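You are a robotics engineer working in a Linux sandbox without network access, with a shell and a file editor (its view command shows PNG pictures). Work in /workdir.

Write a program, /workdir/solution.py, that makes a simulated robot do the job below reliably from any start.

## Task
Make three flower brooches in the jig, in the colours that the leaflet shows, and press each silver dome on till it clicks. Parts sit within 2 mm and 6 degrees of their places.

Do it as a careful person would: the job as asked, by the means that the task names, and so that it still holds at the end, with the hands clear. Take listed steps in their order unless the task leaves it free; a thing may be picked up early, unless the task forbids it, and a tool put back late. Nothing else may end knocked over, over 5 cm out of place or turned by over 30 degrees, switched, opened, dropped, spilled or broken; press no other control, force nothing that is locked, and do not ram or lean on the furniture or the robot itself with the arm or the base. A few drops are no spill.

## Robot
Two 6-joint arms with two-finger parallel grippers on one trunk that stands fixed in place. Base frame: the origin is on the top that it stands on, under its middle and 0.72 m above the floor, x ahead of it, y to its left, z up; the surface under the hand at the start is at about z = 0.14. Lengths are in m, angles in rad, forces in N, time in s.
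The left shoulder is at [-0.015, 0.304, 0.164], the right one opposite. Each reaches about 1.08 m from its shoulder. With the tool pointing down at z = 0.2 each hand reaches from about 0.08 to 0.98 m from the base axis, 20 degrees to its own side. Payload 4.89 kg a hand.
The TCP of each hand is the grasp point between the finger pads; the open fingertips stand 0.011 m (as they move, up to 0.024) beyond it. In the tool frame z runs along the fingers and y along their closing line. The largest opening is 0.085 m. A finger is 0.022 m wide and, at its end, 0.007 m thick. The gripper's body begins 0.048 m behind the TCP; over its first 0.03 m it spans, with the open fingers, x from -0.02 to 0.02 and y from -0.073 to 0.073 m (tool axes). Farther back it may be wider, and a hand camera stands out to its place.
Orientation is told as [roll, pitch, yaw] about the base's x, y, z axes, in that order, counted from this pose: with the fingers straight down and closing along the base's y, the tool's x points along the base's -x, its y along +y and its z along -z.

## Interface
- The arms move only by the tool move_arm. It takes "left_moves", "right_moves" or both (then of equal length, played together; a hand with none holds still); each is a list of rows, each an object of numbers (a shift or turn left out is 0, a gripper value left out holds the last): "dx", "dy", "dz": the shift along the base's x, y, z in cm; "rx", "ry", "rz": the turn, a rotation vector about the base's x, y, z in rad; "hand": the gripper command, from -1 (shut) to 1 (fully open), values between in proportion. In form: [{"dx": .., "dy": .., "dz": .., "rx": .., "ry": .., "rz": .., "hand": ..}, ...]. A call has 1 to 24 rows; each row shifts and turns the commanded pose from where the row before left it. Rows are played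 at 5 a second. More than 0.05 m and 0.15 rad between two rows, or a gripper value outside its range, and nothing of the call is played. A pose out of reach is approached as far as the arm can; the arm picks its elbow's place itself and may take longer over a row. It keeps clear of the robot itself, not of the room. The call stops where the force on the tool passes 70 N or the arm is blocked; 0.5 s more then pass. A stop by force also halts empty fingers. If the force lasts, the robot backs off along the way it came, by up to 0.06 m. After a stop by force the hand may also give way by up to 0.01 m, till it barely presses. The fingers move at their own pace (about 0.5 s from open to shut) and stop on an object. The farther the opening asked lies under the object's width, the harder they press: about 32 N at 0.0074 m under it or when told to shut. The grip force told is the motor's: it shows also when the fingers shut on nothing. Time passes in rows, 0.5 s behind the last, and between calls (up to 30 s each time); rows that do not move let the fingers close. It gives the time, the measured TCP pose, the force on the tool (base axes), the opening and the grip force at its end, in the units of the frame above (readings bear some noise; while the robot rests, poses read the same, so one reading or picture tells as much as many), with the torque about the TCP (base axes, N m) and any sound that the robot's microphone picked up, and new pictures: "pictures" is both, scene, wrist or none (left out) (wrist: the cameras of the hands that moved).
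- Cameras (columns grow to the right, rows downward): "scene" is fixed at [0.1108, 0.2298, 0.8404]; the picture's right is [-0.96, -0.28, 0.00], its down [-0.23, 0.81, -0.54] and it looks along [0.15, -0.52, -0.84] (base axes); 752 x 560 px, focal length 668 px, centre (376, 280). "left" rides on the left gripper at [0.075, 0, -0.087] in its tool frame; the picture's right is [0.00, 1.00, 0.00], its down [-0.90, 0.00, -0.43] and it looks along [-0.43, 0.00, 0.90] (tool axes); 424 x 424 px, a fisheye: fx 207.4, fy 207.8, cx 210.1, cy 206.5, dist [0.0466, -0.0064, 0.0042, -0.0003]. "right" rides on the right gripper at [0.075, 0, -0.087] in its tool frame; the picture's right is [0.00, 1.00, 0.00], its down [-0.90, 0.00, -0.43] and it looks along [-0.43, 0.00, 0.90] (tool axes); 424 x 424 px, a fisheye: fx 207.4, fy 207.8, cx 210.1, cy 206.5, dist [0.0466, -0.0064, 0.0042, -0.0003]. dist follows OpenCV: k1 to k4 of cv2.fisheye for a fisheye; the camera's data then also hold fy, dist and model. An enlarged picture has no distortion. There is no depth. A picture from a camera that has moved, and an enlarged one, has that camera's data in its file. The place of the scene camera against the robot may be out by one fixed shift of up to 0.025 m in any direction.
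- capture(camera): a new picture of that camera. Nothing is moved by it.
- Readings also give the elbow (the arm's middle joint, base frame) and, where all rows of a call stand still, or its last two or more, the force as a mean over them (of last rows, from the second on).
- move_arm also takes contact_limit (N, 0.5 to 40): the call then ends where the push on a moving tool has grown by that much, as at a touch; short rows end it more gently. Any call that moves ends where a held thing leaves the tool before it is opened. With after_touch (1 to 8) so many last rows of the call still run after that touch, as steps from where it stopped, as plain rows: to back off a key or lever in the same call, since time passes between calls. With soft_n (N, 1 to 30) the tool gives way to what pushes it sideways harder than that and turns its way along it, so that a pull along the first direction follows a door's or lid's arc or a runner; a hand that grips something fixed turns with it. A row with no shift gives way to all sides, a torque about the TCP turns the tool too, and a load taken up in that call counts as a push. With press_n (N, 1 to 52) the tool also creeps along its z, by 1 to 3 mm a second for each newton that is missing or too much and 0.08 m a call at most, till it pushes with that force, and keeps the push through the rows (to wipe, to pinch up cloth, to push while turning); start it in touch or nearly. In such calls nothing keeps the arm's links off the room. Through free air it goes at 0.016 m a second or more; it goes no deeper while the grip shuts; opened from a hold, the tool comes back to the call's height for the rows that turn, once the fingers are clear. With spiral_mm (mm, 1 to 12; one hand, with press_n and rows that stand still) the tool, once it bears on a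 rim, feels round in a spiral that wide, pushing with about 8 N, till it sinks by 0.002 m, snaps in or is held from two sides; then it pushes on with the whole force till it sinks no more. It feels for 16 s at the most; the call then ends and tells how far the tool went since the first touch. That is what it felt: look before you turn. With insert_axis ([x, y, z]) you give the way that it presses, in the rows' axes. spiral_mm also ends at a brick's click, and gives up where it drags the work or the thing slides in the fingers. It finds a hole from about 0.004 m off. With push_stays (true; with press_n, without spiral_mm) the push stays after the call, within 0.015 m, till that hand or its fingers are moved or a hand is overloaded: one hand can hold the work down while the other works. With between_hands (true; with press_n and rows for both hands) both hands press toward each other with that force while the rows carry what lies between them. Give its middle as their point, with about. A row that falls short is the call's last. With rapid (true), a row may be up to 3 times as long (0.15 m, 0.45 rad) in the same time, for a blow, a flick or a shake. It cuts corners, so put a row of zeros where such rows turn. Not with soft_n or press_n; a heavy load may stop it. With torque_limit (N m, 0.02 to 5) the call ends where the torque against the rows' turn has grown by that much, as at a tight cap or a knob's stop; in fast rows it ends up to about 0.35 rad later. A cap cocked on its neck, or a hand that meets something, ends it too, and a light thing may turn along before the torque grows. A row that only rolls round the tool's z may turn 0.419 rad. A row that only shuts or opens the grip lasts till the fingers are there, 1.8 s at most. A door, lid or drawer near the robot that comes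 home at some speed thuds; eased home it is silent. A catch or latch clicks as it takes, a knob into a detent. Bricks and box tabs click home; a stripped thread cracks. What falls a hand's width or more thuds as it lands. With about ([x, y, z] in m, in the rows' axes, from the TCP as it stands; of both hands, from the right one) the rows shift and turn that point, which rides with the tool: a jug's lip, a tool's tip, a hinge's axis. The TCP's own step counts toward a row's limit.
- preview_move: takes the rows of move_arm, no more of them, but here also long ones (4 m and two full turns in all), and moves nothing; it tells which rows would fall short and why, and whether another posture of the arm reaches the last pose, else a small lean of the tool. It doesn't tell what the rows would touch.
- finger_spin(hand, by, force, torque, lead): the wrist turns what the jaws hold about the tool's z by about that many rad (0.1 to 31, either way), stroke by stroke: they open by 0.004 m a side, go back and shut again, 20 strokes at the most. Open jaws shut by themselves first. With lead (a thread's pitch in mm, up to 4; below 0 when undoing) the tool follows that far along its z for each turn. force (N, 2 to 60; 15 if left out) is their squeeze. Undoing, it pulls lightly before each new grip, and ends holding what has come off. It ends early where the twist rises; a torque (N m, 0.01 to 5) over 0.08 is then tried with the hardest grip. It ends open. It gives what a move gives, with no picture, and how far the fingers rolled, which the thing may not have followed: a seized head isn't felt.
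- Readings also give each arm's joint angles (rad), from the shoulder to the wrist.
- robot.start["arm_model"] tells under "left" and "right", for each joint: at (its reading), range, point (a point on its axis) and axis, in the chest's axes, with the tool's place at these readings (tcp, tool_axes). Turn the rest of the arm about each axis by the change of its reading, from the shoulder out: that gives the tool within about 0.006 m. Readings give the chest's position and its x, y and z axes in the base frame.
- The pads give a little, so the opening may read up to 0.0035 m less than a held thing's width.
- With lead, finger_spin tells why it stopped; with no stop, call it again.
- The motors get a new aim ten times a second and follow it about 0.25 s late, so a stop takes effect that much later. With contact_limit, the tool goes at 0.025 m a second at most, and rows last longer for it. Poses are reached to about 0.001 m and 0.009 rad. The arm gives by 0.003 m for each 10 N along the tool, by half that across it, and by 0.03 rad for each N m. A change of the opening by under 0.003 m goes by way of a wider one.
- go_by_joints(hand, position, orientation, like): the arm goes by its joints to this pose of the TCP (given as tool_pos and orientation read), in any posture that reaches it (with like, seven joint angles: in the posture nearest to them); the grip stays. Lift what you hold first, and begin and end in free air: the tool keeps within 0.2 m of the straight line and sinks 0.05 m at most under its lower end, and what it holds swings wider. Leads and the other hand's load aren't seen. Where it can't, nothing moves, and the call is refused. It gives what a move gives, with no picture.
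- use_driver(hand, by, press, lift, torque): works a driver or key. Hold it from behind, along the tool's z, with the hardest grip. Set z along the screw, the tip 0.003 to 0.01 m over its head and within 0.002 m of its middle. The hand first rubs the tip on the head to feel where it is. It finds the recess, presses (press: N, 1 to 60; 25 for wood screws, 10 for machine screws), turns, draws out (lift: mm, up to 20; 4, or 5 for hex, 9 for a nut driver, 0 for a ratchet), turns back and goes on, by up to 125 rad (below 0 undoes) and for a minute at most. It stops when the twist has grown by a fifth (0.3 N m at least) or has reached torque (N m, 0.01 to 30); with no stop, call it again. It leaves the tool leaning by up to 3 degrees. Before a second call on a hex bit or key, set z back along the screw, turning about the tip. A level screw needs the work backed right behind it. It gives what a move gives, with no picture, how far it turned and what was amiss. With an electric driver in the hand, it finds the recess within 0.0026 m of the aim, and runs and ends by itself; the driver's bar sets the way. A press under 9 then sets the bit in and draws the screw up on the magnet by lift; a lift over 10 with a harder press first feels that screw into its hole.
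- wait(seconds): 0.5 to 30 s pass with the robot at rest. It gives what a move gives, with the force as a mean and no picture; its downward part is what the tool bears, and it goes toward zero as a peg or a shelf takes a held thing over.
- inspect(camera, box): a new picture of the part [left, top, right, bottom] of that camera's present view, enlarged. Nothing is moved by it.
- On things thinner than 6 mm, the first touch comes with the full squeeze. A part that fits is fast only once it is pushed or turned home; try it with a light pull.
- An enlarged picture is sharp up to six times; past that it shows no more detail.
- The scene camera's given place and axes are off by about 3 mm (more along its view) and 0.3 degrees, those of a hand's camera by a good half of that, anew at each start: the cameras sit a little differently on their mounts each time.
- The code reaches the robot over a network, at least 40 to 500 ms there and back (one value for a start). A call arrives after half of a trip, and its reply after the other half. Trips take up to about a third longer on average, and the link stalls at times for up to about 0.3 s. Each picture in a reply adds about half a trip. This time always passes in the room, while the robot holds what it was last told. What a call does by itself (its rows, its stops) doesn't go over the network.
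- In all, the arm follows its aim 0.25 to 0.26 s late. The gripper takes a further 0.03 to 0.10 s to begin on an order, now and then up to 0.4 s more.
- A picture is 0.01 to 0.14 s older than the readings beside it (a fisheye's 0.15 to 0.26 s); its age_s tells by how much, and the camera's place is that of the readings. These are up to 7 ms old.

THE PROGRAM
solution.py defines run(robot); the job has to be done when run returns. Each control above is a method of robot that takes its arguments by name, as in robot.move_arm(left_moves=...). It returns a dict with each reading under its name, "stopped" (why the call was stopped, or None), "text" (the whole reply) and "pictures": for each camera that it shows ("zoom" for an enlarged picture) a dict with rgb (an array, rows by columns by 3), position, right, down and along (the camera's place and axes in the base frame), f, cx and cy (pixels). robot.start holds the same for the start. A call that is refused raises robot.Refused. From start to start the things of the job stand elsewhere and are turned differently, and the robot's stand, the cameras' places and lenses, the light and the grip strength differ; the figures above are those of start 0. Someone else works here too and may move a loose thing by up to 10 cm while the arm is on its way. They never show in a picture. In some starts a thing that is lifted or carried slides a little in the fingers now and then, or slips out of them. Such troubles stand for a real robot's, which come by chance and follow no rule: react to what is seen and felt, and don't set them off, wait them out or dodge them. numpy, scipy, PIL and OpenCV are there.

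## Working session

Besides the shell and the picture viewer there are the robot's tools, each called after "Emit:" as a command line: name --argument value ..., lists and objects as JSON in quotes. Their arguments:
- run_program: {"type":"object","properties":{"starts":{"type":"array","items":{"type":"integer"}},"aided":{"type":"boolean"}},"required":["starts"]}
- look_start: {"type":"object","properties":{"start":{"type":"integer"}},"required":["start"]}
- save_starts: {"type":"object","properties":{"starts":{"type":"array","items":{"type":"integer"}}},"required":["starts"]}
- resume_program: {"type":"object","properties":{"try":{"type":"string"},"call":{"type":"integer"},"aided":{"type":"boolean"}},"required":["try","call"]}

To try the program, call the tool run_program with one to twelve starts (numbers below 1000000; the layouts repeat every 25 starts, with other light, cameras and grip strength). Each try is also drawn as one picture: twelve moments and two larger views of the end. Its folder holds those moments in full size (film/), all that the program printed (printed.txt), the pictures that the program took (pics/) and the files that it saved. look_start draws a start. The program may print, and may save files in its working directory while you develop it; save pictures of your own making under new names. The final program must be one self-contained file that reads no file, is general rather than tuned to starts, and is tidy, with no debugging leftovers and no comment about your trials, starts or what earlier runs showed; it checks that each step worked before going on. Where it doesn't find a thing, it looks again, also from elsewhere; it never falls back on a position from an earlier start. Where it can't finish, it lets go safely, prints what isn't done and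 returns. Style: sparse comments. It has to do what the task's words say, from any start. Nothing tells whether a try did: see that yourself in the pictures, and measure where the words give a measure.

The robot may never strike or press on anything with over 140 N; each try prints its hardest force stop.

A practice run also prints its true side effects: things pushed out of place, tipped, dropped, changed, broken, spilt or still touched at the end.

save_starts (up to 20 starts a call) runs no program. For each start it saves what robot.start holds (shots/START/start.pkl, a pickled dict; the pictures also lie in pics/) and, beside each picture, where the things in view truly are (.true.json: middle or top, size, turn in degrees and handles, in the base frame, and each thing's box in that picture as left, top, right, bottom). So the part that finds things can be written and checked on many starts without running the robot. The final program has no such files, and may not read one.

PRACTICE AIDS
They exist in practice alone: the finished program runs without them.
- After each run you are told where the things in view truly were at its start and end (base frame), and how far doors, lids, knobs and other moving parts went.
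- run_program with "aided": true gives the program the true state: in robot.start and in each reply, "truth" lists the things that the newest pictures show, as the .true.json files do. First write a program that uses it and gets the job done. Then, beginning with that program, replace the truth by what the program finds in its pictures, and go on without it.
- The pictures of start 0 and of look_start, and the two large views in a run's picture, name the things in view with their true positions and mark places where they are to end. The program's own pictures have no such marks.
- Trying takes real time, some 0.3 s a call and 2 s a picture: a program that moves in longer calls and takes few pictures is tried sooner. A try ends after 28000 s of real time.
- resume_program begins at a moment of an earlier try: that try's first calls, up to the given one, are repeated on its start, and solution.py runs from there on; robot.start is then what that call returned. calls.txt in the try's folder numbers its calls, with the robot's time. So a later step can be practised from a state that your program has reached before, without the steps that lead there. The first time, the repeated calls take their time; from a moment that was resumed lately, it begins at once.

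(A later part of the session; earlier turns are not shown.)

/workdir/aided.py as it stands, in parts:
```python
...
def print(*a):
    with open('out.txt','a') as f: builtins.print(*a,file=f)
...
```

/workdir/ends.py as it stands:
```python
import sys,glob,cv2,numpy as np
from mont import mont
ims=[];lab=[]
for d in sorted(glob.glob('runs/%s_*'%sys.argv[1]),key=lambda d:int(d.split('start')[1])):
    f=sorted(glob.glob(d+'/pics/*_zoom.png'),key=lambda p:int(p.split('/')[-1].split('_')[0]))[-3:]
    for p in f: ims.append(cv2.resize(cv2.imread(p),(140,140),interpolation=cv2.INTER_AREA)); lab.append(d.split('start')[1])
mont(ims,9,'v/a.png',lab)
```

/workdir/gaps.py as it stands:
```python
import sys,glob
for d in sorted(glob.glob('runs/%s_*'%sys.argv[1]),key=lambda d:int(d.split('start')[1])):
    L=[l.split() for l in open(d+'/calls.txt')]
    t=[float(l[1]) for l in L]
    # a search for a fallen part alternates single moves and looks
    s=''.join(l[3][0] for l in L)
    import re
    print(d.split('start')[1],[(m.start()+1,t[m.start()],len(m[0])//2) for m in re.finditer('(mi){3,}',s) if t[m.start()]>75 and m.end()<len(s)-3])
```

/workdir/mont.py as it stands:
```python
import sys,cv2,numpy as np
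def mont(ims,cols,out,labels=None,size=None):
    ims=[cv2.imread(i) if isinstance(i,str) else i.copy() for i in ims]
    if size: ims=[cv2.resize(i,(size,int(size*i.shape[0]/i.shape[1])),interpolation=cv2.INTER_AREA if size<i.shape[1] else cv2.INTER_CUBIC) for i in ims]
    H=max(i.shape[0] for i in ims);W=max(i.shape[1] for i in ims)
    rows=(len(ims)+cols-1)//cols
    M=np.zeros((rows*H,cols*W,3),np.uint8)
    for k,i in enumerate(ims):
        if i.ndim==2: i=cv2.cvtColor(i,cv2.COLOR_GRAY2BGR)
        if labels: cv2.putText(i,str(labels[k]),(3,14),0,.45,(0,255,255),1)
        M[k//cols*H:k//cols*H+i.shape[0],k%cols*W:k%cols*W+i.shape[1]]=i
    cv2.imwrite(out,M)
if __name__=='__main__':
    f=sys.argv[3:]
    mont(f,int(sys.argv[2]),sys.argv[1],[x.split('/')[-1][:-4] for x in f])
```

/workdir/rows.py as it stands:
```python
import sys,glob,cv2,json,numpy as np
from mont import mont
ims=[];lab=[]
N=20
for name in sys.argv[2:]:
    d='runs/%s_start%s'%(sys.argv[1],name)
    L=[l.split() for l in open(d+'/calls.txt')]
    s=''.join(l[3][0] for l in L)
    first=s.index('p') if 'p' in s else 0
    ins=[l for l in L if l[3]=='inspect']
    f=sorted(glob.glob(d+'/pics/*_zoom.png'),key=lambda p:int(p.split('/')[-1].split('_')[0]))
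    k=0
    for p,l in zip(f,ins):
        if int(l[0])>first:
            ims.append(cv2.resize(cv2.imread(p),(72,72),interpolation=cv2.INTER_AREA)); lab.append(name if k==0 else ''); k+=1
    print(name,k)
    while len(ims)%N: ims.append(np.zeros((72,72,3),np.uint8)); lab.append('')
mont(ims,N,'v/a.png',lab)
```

View /workdir/v/r1.png

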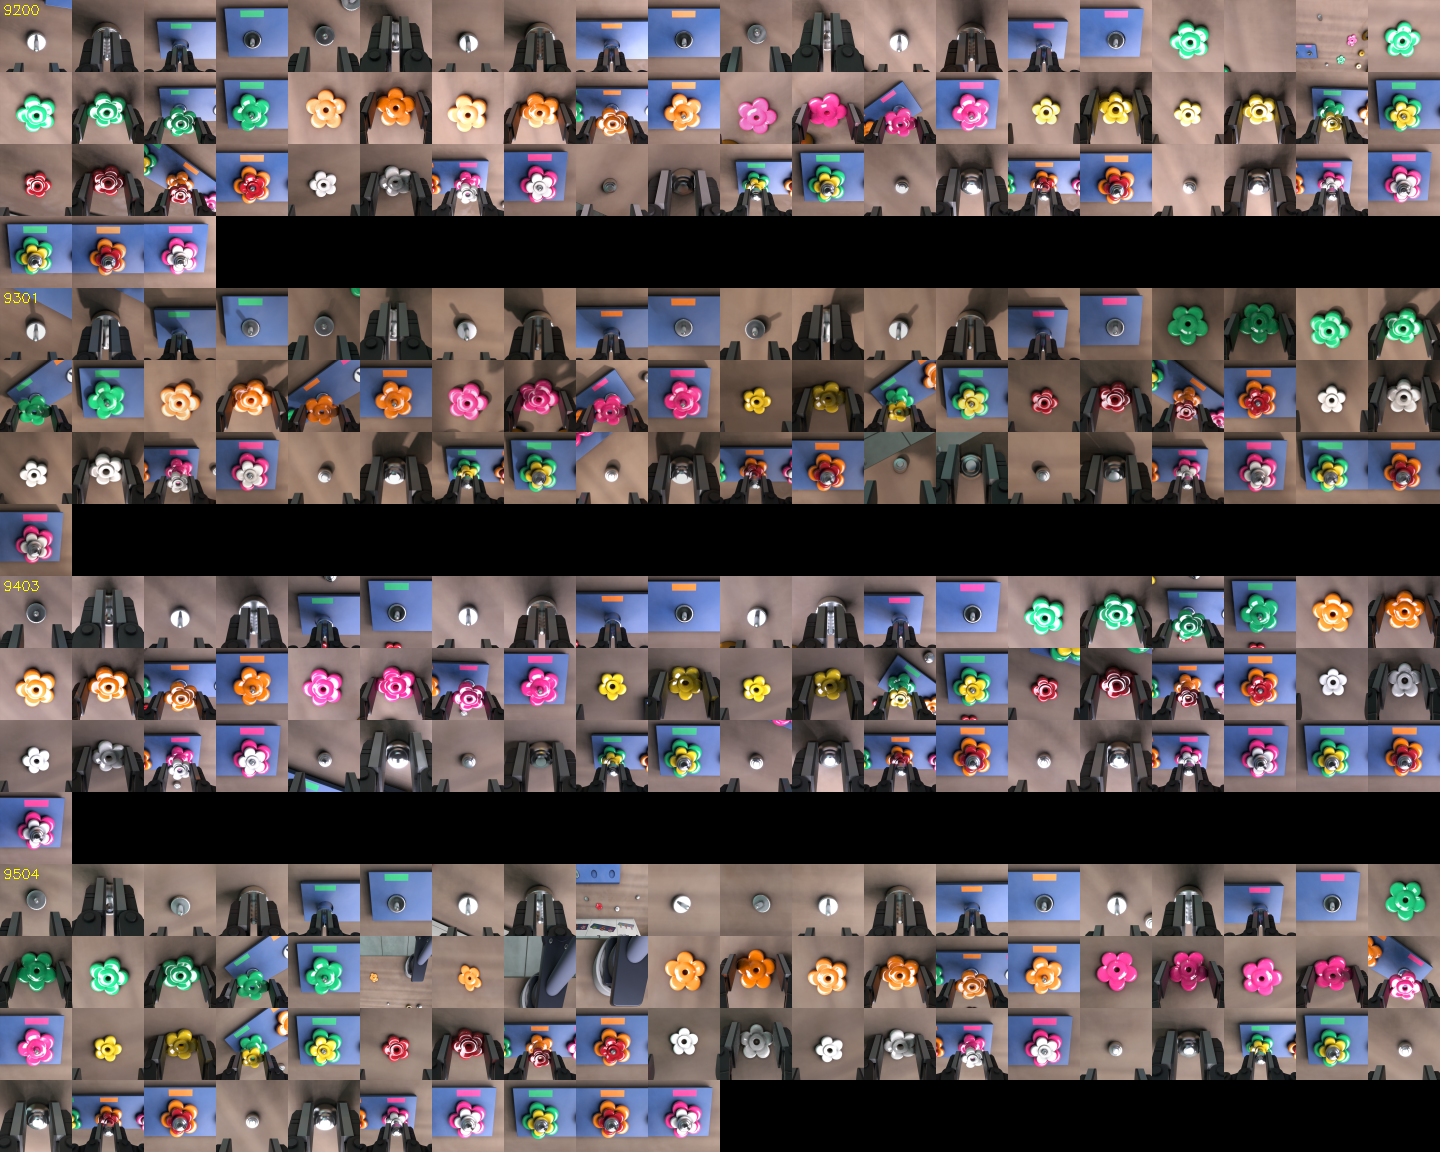

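View /workdir/v/r2.png

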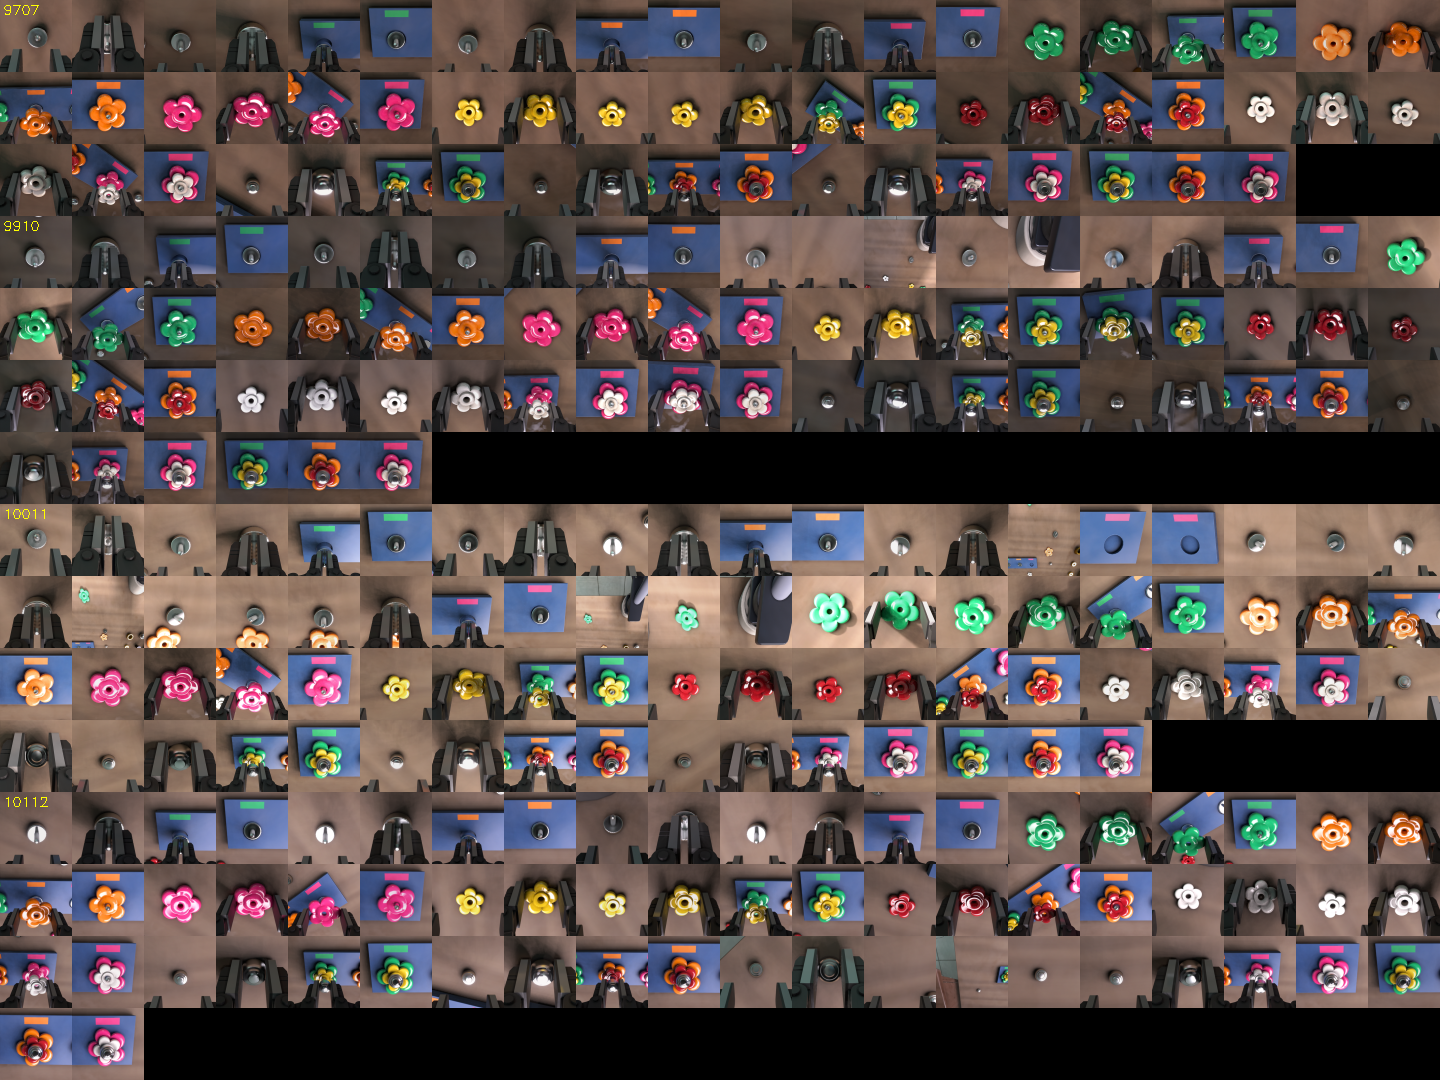

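View /workdir/v/r3.png

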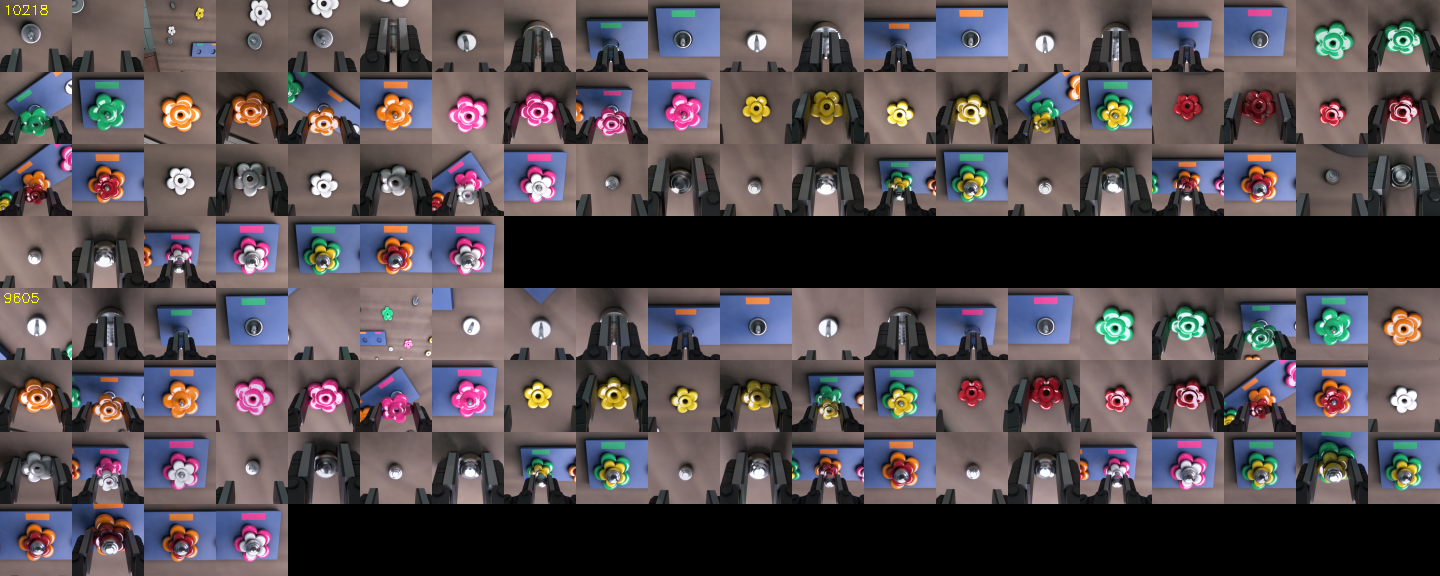

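Emit:
run_program --starts '[11002,11106,11208,11313,11414,11515,11616,11717,11819,11920,12021,12122]'

```text
start 11002: the program ran to its end; ended at 766 s after 603 calls; force stops 0; side effects: none; picture: runs/048_start11002/film.png
truly, at the start (base frame, m): brooch back middle [0.312, -0.144, 0.016], turned -31.0 degrees; large flower button middle [0.417, -0.221, 0.004], turned 19.0 degrees; small flower button middle [0.17, -0.387, 0.004], turned 4.0 degrees; brooch back middle [0.166, -0.136, 0.016], turned 177.0 degrees; large flower button middle [0.445, -0.106, 0.004], turned -178.0 degrees; small flower button middle [0.327, -0.555, 0.004], turned -176.0 degrees; brooch back middle [0.141, -0.184, 0.016], turned -36.0 degrees; large flower button middle [0.139, -0.311, 0.004], turned 70.0 degrees; small flower button middle [0.21, -0.576, 0.004], turned -176.0 degrees; centre dome middle [0.423, -0.353, 0.006], turned -156.0 degrees; centre dome middle [0.476, -0.19, 0.006], turned -73.0 degrees; centre dome middle [0.218, -0.49, 0.006], turned -13.0 degrees; press spindle middle [0.425, 0.095, 0.044], turned -180.0 degrees; thumb nut middle [0.41, 0.0, 0.008], turned -180.0 degrees; spindle block middle [0.425, 0.095, 0.02], turned -90.0 degrees; thumb nut middle [0.335, 0.0, 0.008], turned -180.0 degrees
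truly, at the end (base frame, m): brooch back middle [0.334, -0.431, 0.026], turned -79.0 degrees; large flower button middle [0.336, -0.28, 0.023], turned 53.0 degrees; small flower button middle [0.336, -0.281, 0.031], turned -19.0 degrees; brooch back middle [0.335, -0.281, 0.026], turned 104.0 degrees; large flower button middle [0.335, -0.355, 0.023], turned 56.0 degrees; small flower button middle [0.333, -0.356, 0.031], turned -162.0 degrees; brooch back middle [0.334, -0.356, 0.026], turned -99.0 degrees; large flower button middle [0.335, -0.43, 0.023], turned 54.0 degrees; small flower button middle [0.334, -0.431, 0.031], turned -90.0 degrees; centre dome middle [0.334, -0.431, 0.041], turned -156.0 degrees; centre dome middle [0.335, -0.281, 0.041], turned 165.0 degrees; centre dome middle [0.334, -0.356, 0.041], turned 7.0 degrees; brooch jig middle [0.327, -0.355, 0.008], turned -90.0 degrees; brooch leaflet middle [0.611, -0.32, 0.133], turned -92.0 degrees; press bridge middle [0.42, 0.425, 0.01], turned -90.0 degrees; ram plate middle [0.335, 0.425, 0.006], turned -90.0 degrees

start 11106: the program ran to its end; ended at 584 s after 434 calls; force stops 0; side effects: none; picture: runs/048_start11106/film.png
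truly, at the start (base frame, m): brooch back middle [0.303, -0.083, 0.016], turned 60.0 degrees; large flower button middle [0.432, -0.207, 0.004], turned 81.0 degrees; small flower button middle [0.309, -0.416, 0.004], turned -60.0 degrees; brooch back middle [0.215, -0.453, 0.016], turned 176.0 degrees; large flower button middle [0.438, -0.103, 0.004], turned -122.0 degrees; small flower button middle [0.465, -0.425, 0.004], turned 94.0 degrees; brooch back middle [0.054, -0.162, 0.016], turned 133.0 degrees; large flower button middle [0.315, -0.018, 0.004], turned 83.0 degrees; small flower button middle [0.249, -0.336, 0.004], turned 159.0 degrees; centre dome middle [0.207, -0.095, 0.006], turned 172.0 degrees; centre dome middle [0.361, -0.405, 0.006], turned -112.0 degrees; centre dome middle [0.449, -0.289, 0.006], turned -89.0 degrees; press spindle middle [0.425, 0.195, 0.044], turned -180.0 degrees; thumb nut middle [0.41, 0.1, 0.008], turned -180.0 degrees; top chest drawer middle [0.473, -0.87, 0.014], slid to 0.0 (shut 0.0, open 0.313); thumb nut middle [0.335, 0.1, 0.008], turned -180.0 degrees
truly, at the end (base frame, m): brooch back middle [0.334, -0.256, 0.026], turned 7.0 degrees; large flower button middle [0.334, -0.179, 0.023], turned 51.0 degrees; small flower button middle [0.334, -0.18, 0.031], turned -91.0 degrees; brooch back middle [0.334, -0.33, 0.026], turned -169.0 degrees; large flower button middle [0.333, -0.256, 0.023], turned -163.0 degrees; small flower button middle [0.334, -0.255, 0.031], turned 125.0 degrees; large flower button middle [0.335, -0.331, 0.023], turned -17.0 degrees; small flower button middle [0.333, -0.33, 0.031], turned 127.0 degrees; centre dome middle [0.334, -0.179, 0.041], turned 106.0 degrees; centre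 dome middle [0.334, -0.33, 0.041], turned -114.0 degrees; centre dome middle [0.334, -0.256, 0.041], turned -107.0 degrees; brooch jig middle [0.327, -0.255, 0.008], turned -90.0 degrees; brooch leaflet middle [0.621, -0.295, 0.133], turned -90.0 degrees; press bridge middle [0.42, 0.525, 0.01], turned -90.0 degrees; ram plate middle [0.335, 0.525, 0.006], turned -90.0 degrees; die spring middle [0.25, 0.475, 0.026], turned -90.0 degrees
truly, parts that move: top chest drawer slides from 0 (shut) to 313 (open) mm: 0 at the start, 0 to 0 on the way, 0 at the end

start 11208: the program ran to its end; ended at 713 s after 479 calls; force stops 0; side effects: none; picture: runs/048_start11208/film.png
truly, at the start (base frame, m): brooch back middle [0.246, -0.361, 0.016], turned -57.0 degrees; large flower button middle [0.567, -0.019, 0.004], turned 29.0 degrees; small flower button middle [0.3, -0.401, 0.004], turned 0.0 degrees; brooch back middle [0.363, -0.42, 0.016], turned 136.0 degrees; large flower button middle [0.423, -0.134, 0.004], turned -42.0 degrees; small flower button middle [0.219, -0.28, 0.004], turned -176.0 degrees; brooch back middle [0.106, -0.308, 0.016], turned 176.0 degrees; large flower button middle [0.326, -0.012, 0.004], turned -175.0 degrees; small flower button middle [0.213, -0.204, 0.004], turned -159.0 degrees; centre dome middle [0.421, -0.29, 0.006], turned -143.0 degrees; centre dome middle [0.427, -0.211, 0.006], turned -36.0 degrees; centre dome middle [0.104, -0.169, 0.006], turned -7.0 degrees; thumb nut middle [0.41, 0.1, 0.008], turned 180.0 degrees; press spindle middle [0.425, 0.195, 0.044], turned 180.0 degrees; thumb nut middle [0.335, 0.1, 0.008], turned 180.0 degrees; spindle block middle [0.425, 0.195, 0.02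], turned -90.0 degrees
truly, at the end (base frame, m): brooch back middle [0.335, -0.255, 0.026], turned -82.0 degrees; large flower button middle [0.335, -0.179, 0.023], turned 53.0 degrees; small flower button middle [0.335, -0.18, 0.031], turned -18.0 degrees; brooch back middle [0.334, -0.33, 0.026], turned 135.0 degrees; large flower button middle [0.335, -0.256, 0.023], turned -92.0 degrees; small flower button middle [0.335, -0.254, 0.031], turned 125.0 degrees; large flower button middle [0.334, -0.329, 0.023], turned 124.0 degrees; small flower button middle [0.334, -0.33, 0.031], turned -164.0 degrees; centre dome middle [0.334, -0.33, 0.041], turned -164.0 degrees; centre dome middle [0.335, -0.255, 0.041], turned -72.0 degrees; centre dome middle [0.334, -0.18, 0.041], turned -89.0 degrees; brooch jig middle [0.327, -0.255, 0.008], turned -90.0 degrees; brooch leaflet middle [0.616, -0.3, 0.133], turned -92.0 degrees; press bridge middle [0.42, 0.525, 0.01], turned -90.0 degrees; ram plate middle [0.335, 0.525, 0.006], turned -90.0 degrees; die spring middle [0.25, 0.475, 0.026], turned -90.0 degrees

start 11313: the program ran to its end; ended at 621 s after 516 calls; force stops 0; side effects: none; picture: runs/048_start11313/film.png
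truly, at the start (base frame, m): brooch back middle [0.251, -0.322, 0.016], turned -79.0 degrees; large flower button middle [0.431, -0.191, 0.004], turned -4.0 degrees; small flower button middle [0.118, -0.214, 0.004], turned 64.0 degrees; brooch back middle [0.082, -0.314, 0.016], turned 162.0 degrees; large flower button middle [0.184, 0.028, 0.004], turned -110.0 degrees; small flower button middle [0.316, -0.49, 0.004], turned 85.0 degrees; brooch back middle [0.371, -0.412, 0.016], turned 17.0 degrees; large flower button middle [0.284, -0.026, 0.004], turned 136.0 degrees; small flower button middle [0.179, -0.51, 0.004], turned -127.0 degrees; centre dome middle [0.239, -0.229, 0.006], turned 60.0 degrees; centre dome middle [0.17, -0.231, 0.006], turned -76.0 degrees; centre dome middle [0.485, -0.036, 0.006], turned -2.0 degrees; thumb nut middle [0.41, 0.1, 0.008], turned -180.0 degrees; press spindle middle [0.425, 0.195, 0.044], turned -180.0 degrees; thumb nut middle [0.335, 0.1, 0.008], turned -180.0 degrees; brooch leaflet middle [0.62, -0.248, 0.133], turned -92.0 degrees
truly, at the end (base frame, m): brooch back middle [0.334, -0.255, 0.026], turned -106.0 degrees; large flower button middle [0.335, -0.181, 0.023], turned -19.0 degrees; small flower button middle [0.334, -0.18, 0.031], turned 53.0 degrees; large flower button middle [0.332, -0.256, 0.023], turned -161.0 degrees; small flower button middle [0.334, -0.255, 0.031], turned 54.0 degrees; brooch back middle [0.335, -0.33, 0.026], turned 32.0 degrees; large flower button middle [0.334, -0.329, 0.023], turned 125.0 degrees; small flower button middle [0.334, -0.331, 0.031], turned -163.0 degrees; centre dome middle [0.335, -0.33, 0.041], turned 10.0 degrees; centre dome middle [0.334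, -0.255, 0.041], turned -140.0 degrees; centre dome middle [0.334, -0.18, 0.041], turned -14.0 degrees; brooch jig middle [0.327, -0.255, 0.008], turned -90.0 degrees; brooch leaflet middle [0.62, -0.248, 0.133], turned -92.0 degrees; press bridge middle [0.42, 0.525, 0.01], turned -90.0 degrees; ram plate middle [0.335, 0.525, 0.006], turned -90.0 degrees; die spring middle [0.25, 0.475, 0.026], turned -90.0 degrees
truly, parts that move: top chest drawer slides from 0 (shut) to 313 (open) mm: 0 at the start, 0 to 0 on the way, 0 at the end

start 11414: the program ran to its end; ended at 627 s after 496 calls; force stops 0; side effects: none; picture: runs/048_start11414/film.png
truly, at the start (base frame, m): brooch back middle [0.182, -0.262, 0.016], turned -26.0 degrees; large flower button middle [0.465, -0.105, 0.004], turned -49.0 degrees; small flower button middle [0.181, -0.336, 0.004], turned 71.0 degrees; brooch back middle [0.259, -0.042, 0.016], turned 177.0 degrees; large flower button middle [0.479, -0.324, 0.004], turned -140.0 degrees; small flower button middle [0.209, -0.2, 0.004], turned 28.0 degrees; brooch back middle [0.464, -0.24, 0.016], turned 141.0 degrees; large flower button middle [0.127, -0.184, 0.004], turned -176.0 degrees; small flower button middle [0.363, -0.462, 0.004], turned 40.0 degrees; centre dome middle [0.227, -0.141, 0.006], turned 130.0 degrees; centre dome middle [0.325, -0.024, 0.006], turned 40.0 degrees; centre dome middle [0.191, -0.53, 0.006], turned -115.0 degrees; thumb nut middle [0.41, 0.1, 0.008], turned 180.0 degrees; press spindle middle [0.425, 0.195, 0.044], turned 180.0 degrees; thumb nut middle [0.335, 0.1, 0.008], turned 180.0 degrees; brooch leaflet middle [0.629, -0.313, 0.133], turned -89.0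 degrees
truly, at the end (base frame, m): brooch back middle [0.334, -0.18, 0.026], turned -62.0 degrees; large flower button middle [0.334, -0.18, 0.023], turned -89.0 degrees; small flower button middle [0.335, -0.179, 0.031], turned 58.0 degrees; brooch back middle [0.334, -0.254, 0.026], turned 119.0 degrees; large flower button middle [0.334, -0.255, 0.023], turned -160.0 degrees; small flower button middle [0.335, -0.255, 0.031], turned -18.0 degrees; brooch back middle [0.334, -0.33, 0.026], turned 121.0 degrees; large flower button middle [0.334, -0.329, 0.023], turned 127.0 degrees; small flower button middle [0.335, -0.329, 0.031], turned 55.0 degrees; centre dome middle [0.334, -0.33, 0.041], turned 73.0 degrees; centre dome middle [0.334, -0.254, 0.041], turned -16.0 degrees; centre dome middle [0.334, -0.18, 0.041], turned -138.0 degrees; brooch jig middle [0.327, -0.255, 0.008], turned -90.0 degrees; brooch leaflet middle [0.629, -0.313, 0.133], turned -89.0 degrees; press bridge middle [0.42, 0.525, 0.01], turned -90.0 degrees; ram plate middle [0.335, 0.525, 0.006], turned -90.0 degrees

start 11515: the program ran to its end; ended at 527 s after 405 calls; force stops 0; side effects: none; picture: runs/048_start11515/film.png
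truly, at the start (base frame, m): brooch back middle [0.191, -0.27, 0.016], turned 140.0 degrees; large flower button middle [0.445, -0.054, 0.004], turned -49.0 degrees; small flower button middle [0.438, -0.473, 0.004], turned 83.0 degrees; brooch back middle [0.41, -0.316, 0.016], turned 83.0 degrees; large flower button middle [0.46, -0.247, 0.004], turned 43.0 degrees; small flower button middle [0.381, -0.513, 0.004], turned -78.0 degrees; brooch back middle [0.186, -0.174, 0.016], turned 94.0 degrees; large flower button middle [0.262, -0.095, 0.004], turned -108.0 degrees; small flower button middle [0.292, -0.442, 0.004], turned -126.0 degrees; centre dome middle [0.261, -0.213, 0.006], turned -148.0 degrees; centre dome middle [0.324, 0.028, 0.006], turned -34.0 degrees; centre dome middle [0.434, -0.369, 0.006], turned 8.0 degrees; brooch leaflet middle [0.616, -0.257, 0.133], turned -91.0 degrees; thumb nut middle [0.41, 0.1, 0.008], turned 180.0 degrees; brooch jig middle [0.327, -0.255, 0.008], turned -90.0 degrees; press spindle middle [0.425, 0.195, 0.044], turned 180.0 degrees
truly, at the end (base frame, m): brooch back middle [0.334, -0.18, 0.026], turned 90.0 degrees; large flower button middle [0.335, -0.18, 0.023], turned -90.0 degrees; small flower button middle [0.334, -0.179, 0.031], turned 126.0 degrees; brooch back middle [0.333, -0.33, 0.026], turned 65.0 degrees; large flower button middle [0.335, -0.254, 0.023], turned 55.0 degrees; small flower button middle [0.335, -0.256, 0.031], turned -19.0 degrees; brooch back middle [0.334, -0.255, 0.026], turned 33.0 degrees; large flower button middle [0.332, -0.33, 0.023], turned -164.0 degrees; small flower button middle [0.333, -0.33, 0.031], turned -163.0 degrees; centre dome middle [0.334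, -0.255, 0.041], turned -163.0 degrees; centre dome middle [0.334, -0.18, 0.041], turned -96.0 degrees; centre dome middle [0.333, -0.33, 0.041], turned 8.0 degrees; brooch jig middle [0.327, -0.255, 0.008], turned -90.0 degrees; brooch leaflet middle [0.616, -0.257, 0.133], turned -91.0 degrees; press bridge middle [0.42, 0.525, 0.01], turned -90.0 degrees; ram plate middle [0.335, 0.525, 0.006], turned -90.0 degrees

start 11616: the program ran to its end; ended at 657 s after 480 calls; force stops 0; side effects: none; picture: runs/048_start11616/film.png
truly, at the start (base frame, m): brooch back middle [0.172, -0.146, 0.016], turned -96.0 degrees; large flower button middle [0.346, -0.079, 0.004], turned -158.0 degrees; small flower button middle [0.246, -0.493, 0.004], turned -169.0 degrees; brooch back middle [0.484, -0.313, 0.016], turned 113.0 degrees; large flower button middle [0.46, -0.037, 0.004], turned -180.0 degrees; small flower button middle [0.161, -0.479, 0.004], turned 139.0 degrees; brooch back middle [0.338, -0.402, 0.016], turned -142.0 degrees; large flower button middle [0.234, -0.129, 0.004], turned 65.0 degrees; small flower button middle [0.198, -0.301, 0.004], turned 34.0 degrees; centre dome middle [0.391, -0.355, 0.006], turned -48.0 degrees; centre dome middle [0.422, -0.146, 0.006], turned -115.0 degrees; centre dome middle [0.18, -0.351, 0.006], turned -116.0 degrees; thumb nut middle [0.41, 0.1, 0.008], turned 180.0 degrees; press spindle middle [0.425, 0.195, 0.044], turned 180.0 degrees; top chest drawer middle [0.473, -0.87, 0.014], slid to 0.0 (shut 0.0, open 0.313); thumb nut middle [0.335, 0.1, 0.008], turned 180.0 degrees
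truly, at the end (base frame, m): brooch back middle [0.334, -0.18, 0.026], turned -164.0 degrees; large flower button middle [0.333, -0.18, 0.023], turned -162.0 degrees; small flower button middle [0.334, -0.18, 0.031], turned -162.0 degrees; brooch back middle [0.334, -0.255, 0.026], turned 107.0 degrees; large flower button middle [0.333, -0.255, 0.023], turned -162.0 degrees; small flower button middle [0.334, -0.254, 0.031], turned 126.0 degrees; brooch back middle [0.334, -0.33, 0.026], turned -146.0 degrees; large flower button middle [0.335, -0.329, 0.023], turned 53.0 degrees; small flower button middle [0.335, -0.33, 0.031], turned -19.0 degrees; centre dome middle [0.334, -0.33, 0.041], turned -60.0 degrees; centre dome middle [0.334, -0.255, 0.041], turned -153.0 degrees; centre dome middle [0.334, -0.18, 0.041], turned -154.0 degrees; brooch jig middle [0.327, -0.255, 0.008], turned -90.0 degrees; brooch leaflet middle [0.619, -0.255, 0.133], turned -90.0 degrees; press bridge middle [0.42, 0.525, 0.01], turned -90.0 degrees; ram plate middle [0.335, 0.525, 0.006], turned -90.0 degrees
truly, parts that move: top chest drawer slides from 0 (shut) to 313 (open) mm: 0 at the start, 0 to 0 on the way, 0 at the end

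start 11717: the program ran to its end; ended at 626 s after 458 calls; force stops 0; side effects: none; picture: runs/048_start11717/film.png
truly, at the start (base frame, m): brooch back middle [0.221, -0.431, 0.016], turned 37.0 degrees; large flower button middle [0.406, -0.15, 0.004], turned -118.0 degrees; small flower button middle [0.417, -0.489, 0.004], turned 179.0 degrees; brooch back middle [0.105, -0.277, 0.016], turned -112.0 degrees; large flower button middle [0.178, -0.216, 0.004], turned 44.0 degrees; small flower button middle [0.464, -0.272, 0.004], turned 129.0 degrees; brooch back middle [0.474, -0.446, 0.016], turned 160.0 degrees; large flower button middle [0.308, -0.12, 0.004], turned 54.0 degrees; small flower button middle [0.132, -0.507, 0.004], turned -96.0 degrees; centre dome middle [0.484, -0.188, 0.006], turned -54.0 degrees; centre dome middle [0.19, -0.549, 0.006], turned -31.0 degrees; centre dome middle [0.262, -0.502, 0.006], turned -4.0 degrees; press spindle middle [0.425, 0.095, 0.044], turned 180.0 degrees; thumb nut middle [0.41, 0.0, 0.008], turned 180.0 degrees; thumb nut middle [0.335, 0.0, 0.008], turned 180.0 degrees; upper die middle [0.33, 0.075, 0.017], turned -90.0 degrees
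truly, at the end (base frame, m): brooch back middle [0.334, -0.429, 0.026], turned 33.0 degrees; large flower button middle [0.333, -0.28, 0.023], turned -163.0 degrees; small flower button middle [0.334, -0.28, 0.031], turned -163.0 degrees; brooch back middle [0.334, -0.28, 0.026], turned -148.0 degrees; large flower button middle [0.336, -0.355, 0.023], turned -16.0 degrees; small flower button middle [0.334, -0.354, 0.031], turned 128.0 degrees; brooch back middle [0.334, -0.354, 0.026], turned 168.0 degrees; large flower button middle [0.335, -0.428, 0.023], turned 52.0 degrees; small flower button middle [0.334, -0.43, 0.031], turned -19.0 degrees; centre dome middle [0.334, -0.354, 0.041], turned -76.0 degrees; centre dome middle [0.334, -0.28, 0.041], turned 10.0 degrees; centre dome middle [0.334, -0.429, 0.041], turned 14.0 degrees; brooch jig middle [0.327, -0.355, 0.008], turned -90.0 degrees; brooch leaflet middle [0.625, -0.358, 0.133], turned -91.0 degrees; press bridge middle [0.42, 0.425, 0.01], turned -90.0 degrees; ram plate middle [0.335, 0.425, 0.006], turned -90.0 degrees

start 11819: the program ran to its end; ended at 539 s after 427 calls; force stops 0; side effects: none; picture: runs/048_start11819/film.png
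truly, at the start (base frame, m): brooch back middle [0.417, -0.248, 0.016], turned 157.0 degrees; large flower button middle [0.236, -0.197, 0.004], turned 121.0 degrees; small flower button middle [0.174, -0.456, 0.004], turned 21.0 degrees; brooch back middle [0.25, -0.409, 0.016], turned -50.0 degrees; large flower button middle [0.38, 0.006, 0.004], turned -136.0 degrees; small flower button middle [0.212, -0.346, 0.004], turned -161.0 degrees; brooch back middle [0.427, -0.313, 0.016], turned 148.0 degrees; large flower button middle [0.21, 0.01, 0.004], turned -169.0 degrees; small flower button middle [0.449, -0.447, 0.004], turned 25.0 degrees; centre dome middle [0.407, -0.202, 0.006], turned -72.0 degrees; centre dome middle [0.22, -0.072, 0.006], turned 120.0 degrees; centre dome middle [0.428, -0.135, 0.006], turned -93.0 degrees; brooch leaflet middle [0.627, -0.302, 0.133], turned -91.0 degrees; hand vacuum middle [0.63, -0.869, 0.216], turned -86.0 degrees; top chest drawer middle [0.473, -0.87, 0.014], slid to 0.0 (shut 0.0, open 0.313); thumb nut middle [0.41, 0.1, 0.008], turned -180.0 degrees
truly, at the end (base frame, m): brooch back middle [0.333, -0.255, 0.026], turned 131.0 degrees; large flower button middle [0.333, -0.178, 0.023], turned 126.0 degrees; small flower button middle [0.334, -0.178, 0.031], turned 54.0 degrees; brooch back middle [0.334, -0.179, 0.026], turned -57.0 degrees; large flower button middle [0.333, -0.255, 0.023], turned -164.0 degrees; small flower button middle [0.333, -0.254, 0.031], turned -164.0 degrees; brooch back middle [0.334, -0.33, 0.026], turned 127.0 degrees; large flower button middle [0.333, -0.328, 0.023], turned 124.0 degrees; small flower button middle [0.334, -0.329, 0.031], turned 52.0 degrees; centre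 dome middle [0.334, -0.33, 0.041], turned -105.0 degrees; centre dome middle [0.334, -0.179, 0.041], turned 55.0 degrees; centre dome middle [0.333, -0.255, 0.041], turned -131.0 degrees; brooch jig middle [0.327, -0.255, 0.008], turned -90.0 degrees; brooch leaflet middle [0.627, -0.302, 0.133], turned -91.0 degrees; press bridge middle [0.42, 0.525, 0.01], turned -90.0 degrees; ram plate middle [0.335, 0.525, 0.006], turned -90.0 degrees
truly, parts that move: top chest drawer slides from 0 (shut) to 313 (open) mm: 0 at the start, 0 to 0 on the way, 0 at the end

start 11920: the program ran to its end; ended at 578 s after 477 calls; force stops 0; side effects: none; picture: runs/048_start11920/film.png
truly, at the start (base frame, m): brooch back middle [0.344, -0.404, 0.016], turned 78.0 degrees; large flower button middle [0.236, 0.021, 0.004], turned -42.0 degrees; small flower button middle [0.254, -0.496, 0.004], turned -4.0 degrees; brooch back middle [0.208, -0.191, 0.016], turned 25.0 degrees; large flower button middle [0.313, 0.029, 0.004], turned 94.0 degrees; small flower button middle [0.429, -0.118, 0.004], turned -157.0 degrees; brooch back middle [0.235, -0.438, 0.016], turned 21.0 degrees; large flower button middle [0.417, -0.303, 0.004], turned 119.0 degrees; small flower button middle [0.453, -0.377, 0.004], turned -13.0 degrees; centre dome middle [0.221, -0.245, 0.006], turned 163.0 degrees; centre dome middle [0.177, -0.127, 0.006], turned -23.0 degrees; centre dome middle [0.333, -0.077, 0.006], turned 107.0 degrees; thumb nut middle [0.41, 0.1, 0.008], turned -180.0 degrees; press spindle middle [0.425, 0.195, 0.044], turned -180.0 degrees; brooch leaflet middle [0.619, -0.255, 0.133], turned -90.0 degrees; thumb nut middle [0.335, 0.1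, 0.008], turned -180.0 degrees
truly, at the end (base frame, m): brooch back middle [0.333, -0.33, 0.026], turned 78.0 degrees; large flower button middle [0.333, -0.18, 0.023], turned -89.0 degrees; small flower button middle [0.334, -0.178, 0.031], turned 52.0 degrees; brooch back middle [0.333, -0.255, 0.026], turned -33.0 degrees; large flower button middle [0.334, -0.254, 0.023], turned 53.0 degrees; small flower button middle [0.333, -0.254, 0.031], turned 126.0 degrees; brooch back middle [0.333, -0.179, 0.026], turned 34.0 degrees; large flower button middle [0.333, -0.329, 0.023], turned 125.0 degrees; small flower button middle [0.334, -0.33, 0.031], turned -19.0 degrees; centre dome middle [0.333, -0.33, 0.041], turned 112.0 degrees; centre dome middle [0.333, -0.179, 0.041], turned -113.0 degrees; centre dome middle [0.333, -0.255, 0.041], turned 56.0 degrees; brooch jig middle [0.327, -0.255, 0.008], turned -90.0 degrees; brooch leaflet middle [0.619, -0.255, 0.133], turned -90.0 degrees; press bridge middle [0.42, 0.525, 0.01], turned -90.0 degrees; ram plate middle [0.335, 0.525, 0.006], turned -90.0 degrees

start 12021: the program ran to its end; ended at 613 s after 455 calls; force stops 0; side effects: none; picture: runs/048_start12021/film.png
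truly, at the start (base frame, m): brooch back middle [0.4, -0.287, 0.016], turned -148.0 degrees; large flower button middle [0.372, -0.095, 0.004], turned -147.0 degrees; small flower button middle [0.236, -0.389, 0.004], turned -107.0 degrees; brooch back middle [0.456, -0.382, 0.016], turned -51.0 degrees; large flower button middle [0.442, -0.191, 0.004], turned -130.0 degrees; small flower button middle [0.134, -0.21, 0.004], turned 103.0 degrees; brooch back middle [0.245, -0.328, 0.016], turned 111.0 degrees; large flower button middle [0.247, -0.069, 0.004], turned 75.0 degrees; small flower button middle [0.33, -0.45, 0.004], turned 23.0 degrees; centre dome middle [0.468, -0.266, 0.006], turned 18.0 degrees; centre dome middle [0.097, -0.314, 0.006], turned 44.0 degrees; centre dome middle [0.343, -0.512, 0.006], turned -95.0 degrees; thumb nut middle [0.41, 0.1, 0.008], turned -180.0 degrees; thumb nut middle [0.335, 0.1, 0.008], turned -180.0 degrees; hand vacuum middle [0.63, -0.869, 0.216], turned -86.0 degrees; press spindle middle [0.425, 0.195, 0.044], turned -180.0 degrees
truly, at the end (base frame, m): brooch back middle [0.334, -0.33, 0.026], turned -170.0 degrees; large flower button middle [0.333, -0.18, 0.023], turned -163.0 degrees; small flower button middle [0.334, -0.18, 0.031], turned -163.0 degrees; brooch back middle [0.335, -0.18, 0.026], turned -56.0 degrees; large flower button middle [0.333, -0.254, 0.023], turned -162.0 degrees; small flower button middle [0.335, -0.253, 0.031], turned 54.0 degrees; brooch back middle [0.334, -0.254, 0.026], turned 79.0 degrees; large flower button middle [0.334, -0.329, 0.023], turned 54.0 degrees; small flower button middle [0.334, -0.33, 0.031], turned -18.0 degrees; centre dome middle [0.334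, -0.33, 0.041], turned 17.0 degrees; centre dome middle [0.334, -0.254, 0.041], turned 23.0 degrees; centre dome middle [0.335, -0.18, 0.041], turned -28.0 degrees; brooch jig middle [0.327, -0.255, 0.008], turned -90.0 degrees; brooch leaflet middle [0.614, -0.276, 0.133], turned -92.0 degrees; press bridge middle [0.42, 0.525, 0.01], turned -90.0 degrees; ram plate middle [0.335, 0.525, 0.006], turned -90.0 degrees

start 12122: the program ran to its end; ended at 669 s after 495 calls; force stops 0; side effects: none; picture: runs/048_start12122/film.png
truly, at the start (base frame, m): brooch back middle [0.408, -0.268, 0.016], turned 22.0 degrees; large flower button middle [0.138, -0.297, 0.004], turned -91.0 degrees; small flower button middle [0.182, -0.579, 0.004], turned -134.0 degrees; brooch back middle [0.47, -0.228, 0.016], turned 98.0 degrees; large flower button middle [0.366, -0.088, 0.004], turned 4.0 degrees; small flower button middle [0.372, -0.634, 0.004], turned -98.0 degrees; brooch back middle [0.27, -0.524, 0.016], turned -87.0 degrees; large flower button middle [0.199, -0.092, 0.004], turned 128.0 degrees; small flower button middle [0.238, -0.34, 0.004], turned -4.0 degrees; centre dome middle [0.198, -0.26, 0.006], turned 170.0 degrees; centre dome middle [0.306, -0.614, 0.006], turned -69.0 degrees; centre dome middle [0.19, -0.412, 0.006], turned 56.0 degrees; press spindle middle [0.425, 0.095, 0.044], turned 180.0 degrees; thumb nut middle [0.41, 0.0, 0.008], turned 180.0 degrees; spindle block middle [0.425, 0.095, 0.02], turned -90.0 degrees; brooch leaflet middle [0.628, -0.34, 0.133], turned -89.0 degrees
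truly, at the end (base frame, m): brooch back middle [0.333, -0.355, 0.026], turned -10.0 degrees; large flower button middle [0.332, -0.281, 0.023], turned -161.0 degrees; small flower button middle [0.333, -0.281, 0.031], turned -89.0 degrees; brooch back middle [0.333, -0.281, 0.026], turned 78.0 degrees; large flower button middle [0.333, -0.356, 0.023], turned -92.0 degrees; small flower button middle [0.333, -0.355, 0.031], turned -92.0 degrees; brooch back middle [0.333, -0.43, 0.026], turned -65.0 degrees; large flower button middle [0.334, -0.43, 0.023], turned 53.0 degrees; small flower button middle [0.334, -0.431, 0.031], turned -19.0 degrees; centre dome middle [0.333, -0.355, 0.041], turned 119.0 degrees; centre dome middle [0.333, -0.281, 0.041], turned 20.0 degrees; centre dome middle [0.333, -0.43, 0.041], turned 47.0 degrees; brooch jig middle [0.327, -0.355, 0.008], turned -90.0 degrees; brooch leaflet middle [0.628, -0.34, 0.133], turned -89.0 degrees; press bridge middle [0.42, 0.425, 0.01], turned -90.0 degrees; ram plate middle [0.335, 0.425, 0.006], turned -90.0 degrees
```

```bash
cd /workdir && cat > m48.py <<'E'
import numpy as np
D={11002:(-.355,'L .336 -.28 53;S .336 -.281 -19;L .335 -.355 56;S .333 -.356 -162;L .335 -.43 54;S .334 -.431 -90'),
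11106:(-.255,'L .334 -.179 51;S .334 -.18 -91;L .333 -.256 -163;S .334 -.255 125;L .335 -.331 -17;S .333 -.33 127'),
11208:(-.255,'L .335 -.179 53;S .335 -.18 -18;L .335 -.256 -92;S .335 -.254 125;L .334 -.329 124;S .334 -.33 -164'),
11313:(-.255,'L .335 -.181 -19;S .334 -.18 53;L .332 -.256 -161;S .334 -.255 54;L .334 -.329 125;S .334 -.331 -163'),
11414:(-.255,'L .334 -.18 -89;S .335 -.179 58;L .334 -.255 -160;S .335 -.255 -18;L .334 -.329 127;S .335 -.329 55'),
11515:(-.255,'L .335 -.18 -90;S .334 -.179 126;L .335 -.254 55;S .335 -.256 -19;L .332 -.33 -164;S .333 -.33 -163'),
11616:(-.255,'L .333 -.18 -162;S .334 -.18 -162;L .333 -.255 -162;S .334 -.254 126;L .335 -.329 53;S .335 -.33 -19'),
11717:(-.355,'L .333 -.28 -163;S .334 -.28 -163;L .336 -.355 -16;S .334 -.354 128;L .335 -.428 52;S .334 -.43 -19'),
11819:(-.255,'L .333 -.178 126;S .334 -.178 54;L .333 -.255 -164;S .333 -.254 -164;L .333 -.328 124;S .334 -.329 52'),
11920:(-.255,'L .333 -.18 -89;S .334 -.178 52;L .334 -.254 53;S .333 -.254 126;L .333 -.329 125;S .334 -.33 -19'),
12021:(-.255,'L .333 -.18 -163;S .334 -.18 -163;L .333 -.254 -162;S .335 -.253 54;L .334 -.329 54;S .334 -.33 -18'),
12122:(-.355,'L .332 -.281 -161;S .333 -.281 -89;L .333 -.356 -92;S .333 -.355 -92;L .334 -.43 53;S .334 -.431 -19')}
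rows=[]
for s,(jy,t) in D.items():
    for e in t.split(';'):
        k,x,y,a=e.split(); x,y,a=float(x),float(y),float(a)
        py=min((jy+d for d in(-.075,0,.075)),key=lambda v:abs(v-y))
        rows.append((s,k,1000*(x-.334),1000*(y-py),a))
for k in 'LS':
    R=[r for r in rows if r[1]==k]; d=np.array([r[2:4] for r in R]); a=np.radians([r[4] for r in R]); u=np.c_[np.cos(a),np.sin(a)]
    along=(d*u).sum(1); c=along.mean(); res=np.linalg.norm(d-c*u,axis=1)
    print(k,'offset along own yaw %.2f +- %.2f mm'%(c,along.std()),'raw max %.2f'%np.linalg.norm(d,axis=1).max(),'axis max %.2f'%res.max(),'yaw max',max(abs((r[4]-54+36)%72-36) for r in R))
E
python m48.py; for d in runs/048_*; do echo "$d printed=$(wc -c < $d/printed.txt)"; done; python gaps.py 048; python ends.py 048; cp v/a.png v/e48.png
python rows.py 048 11002 11106 11208 11313 && cp v/a.png v/r1.png;  python rows.py 048 11414 11515 11616 11717 && cp v/a.png v/r2.png; python rows.py 048 11819 11920 12021 12122 && cp v/a.png v/r3.png
```

```text
L offset along own yaw 1.08 +- 0.65 mm raw max 2.24 axis max 1.60 yaw max 3.0
S offset along own yaw 0.71 +- 0.65 mm raw max 2.24 axis max 1.54 yaw max 4.0
runs/048_start11002 printed=0
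runs/048_start11106 printed=0
runs/048_start11208 printed=0
runs/048_start11313 printed=0
runs/048_start11414 printed=0
runs/048_start11515 printed=0
runs/048_start11616 printed=0
runs/048_start11717 printed=0
runs/048_start11819 printed=0
runs/048_start11920 printed=0
runs/048_start12021 printed=0
runs/048_start12122 printed=0
11002 [(380, 481.4, 3)]
11106 []
11208 []
11313 []
11414 []
11515 []
11616 [(80, 91.7, 3)]
11717 []
11819 []
11920 []
12021 [(319, 422.2, 3)]
12122 []
11002 79
11106 59
11208 65
11313 70
11414 68
11515 55
11616 70
11717 63
11819 57
11920 63
12021 62
12122 65
```

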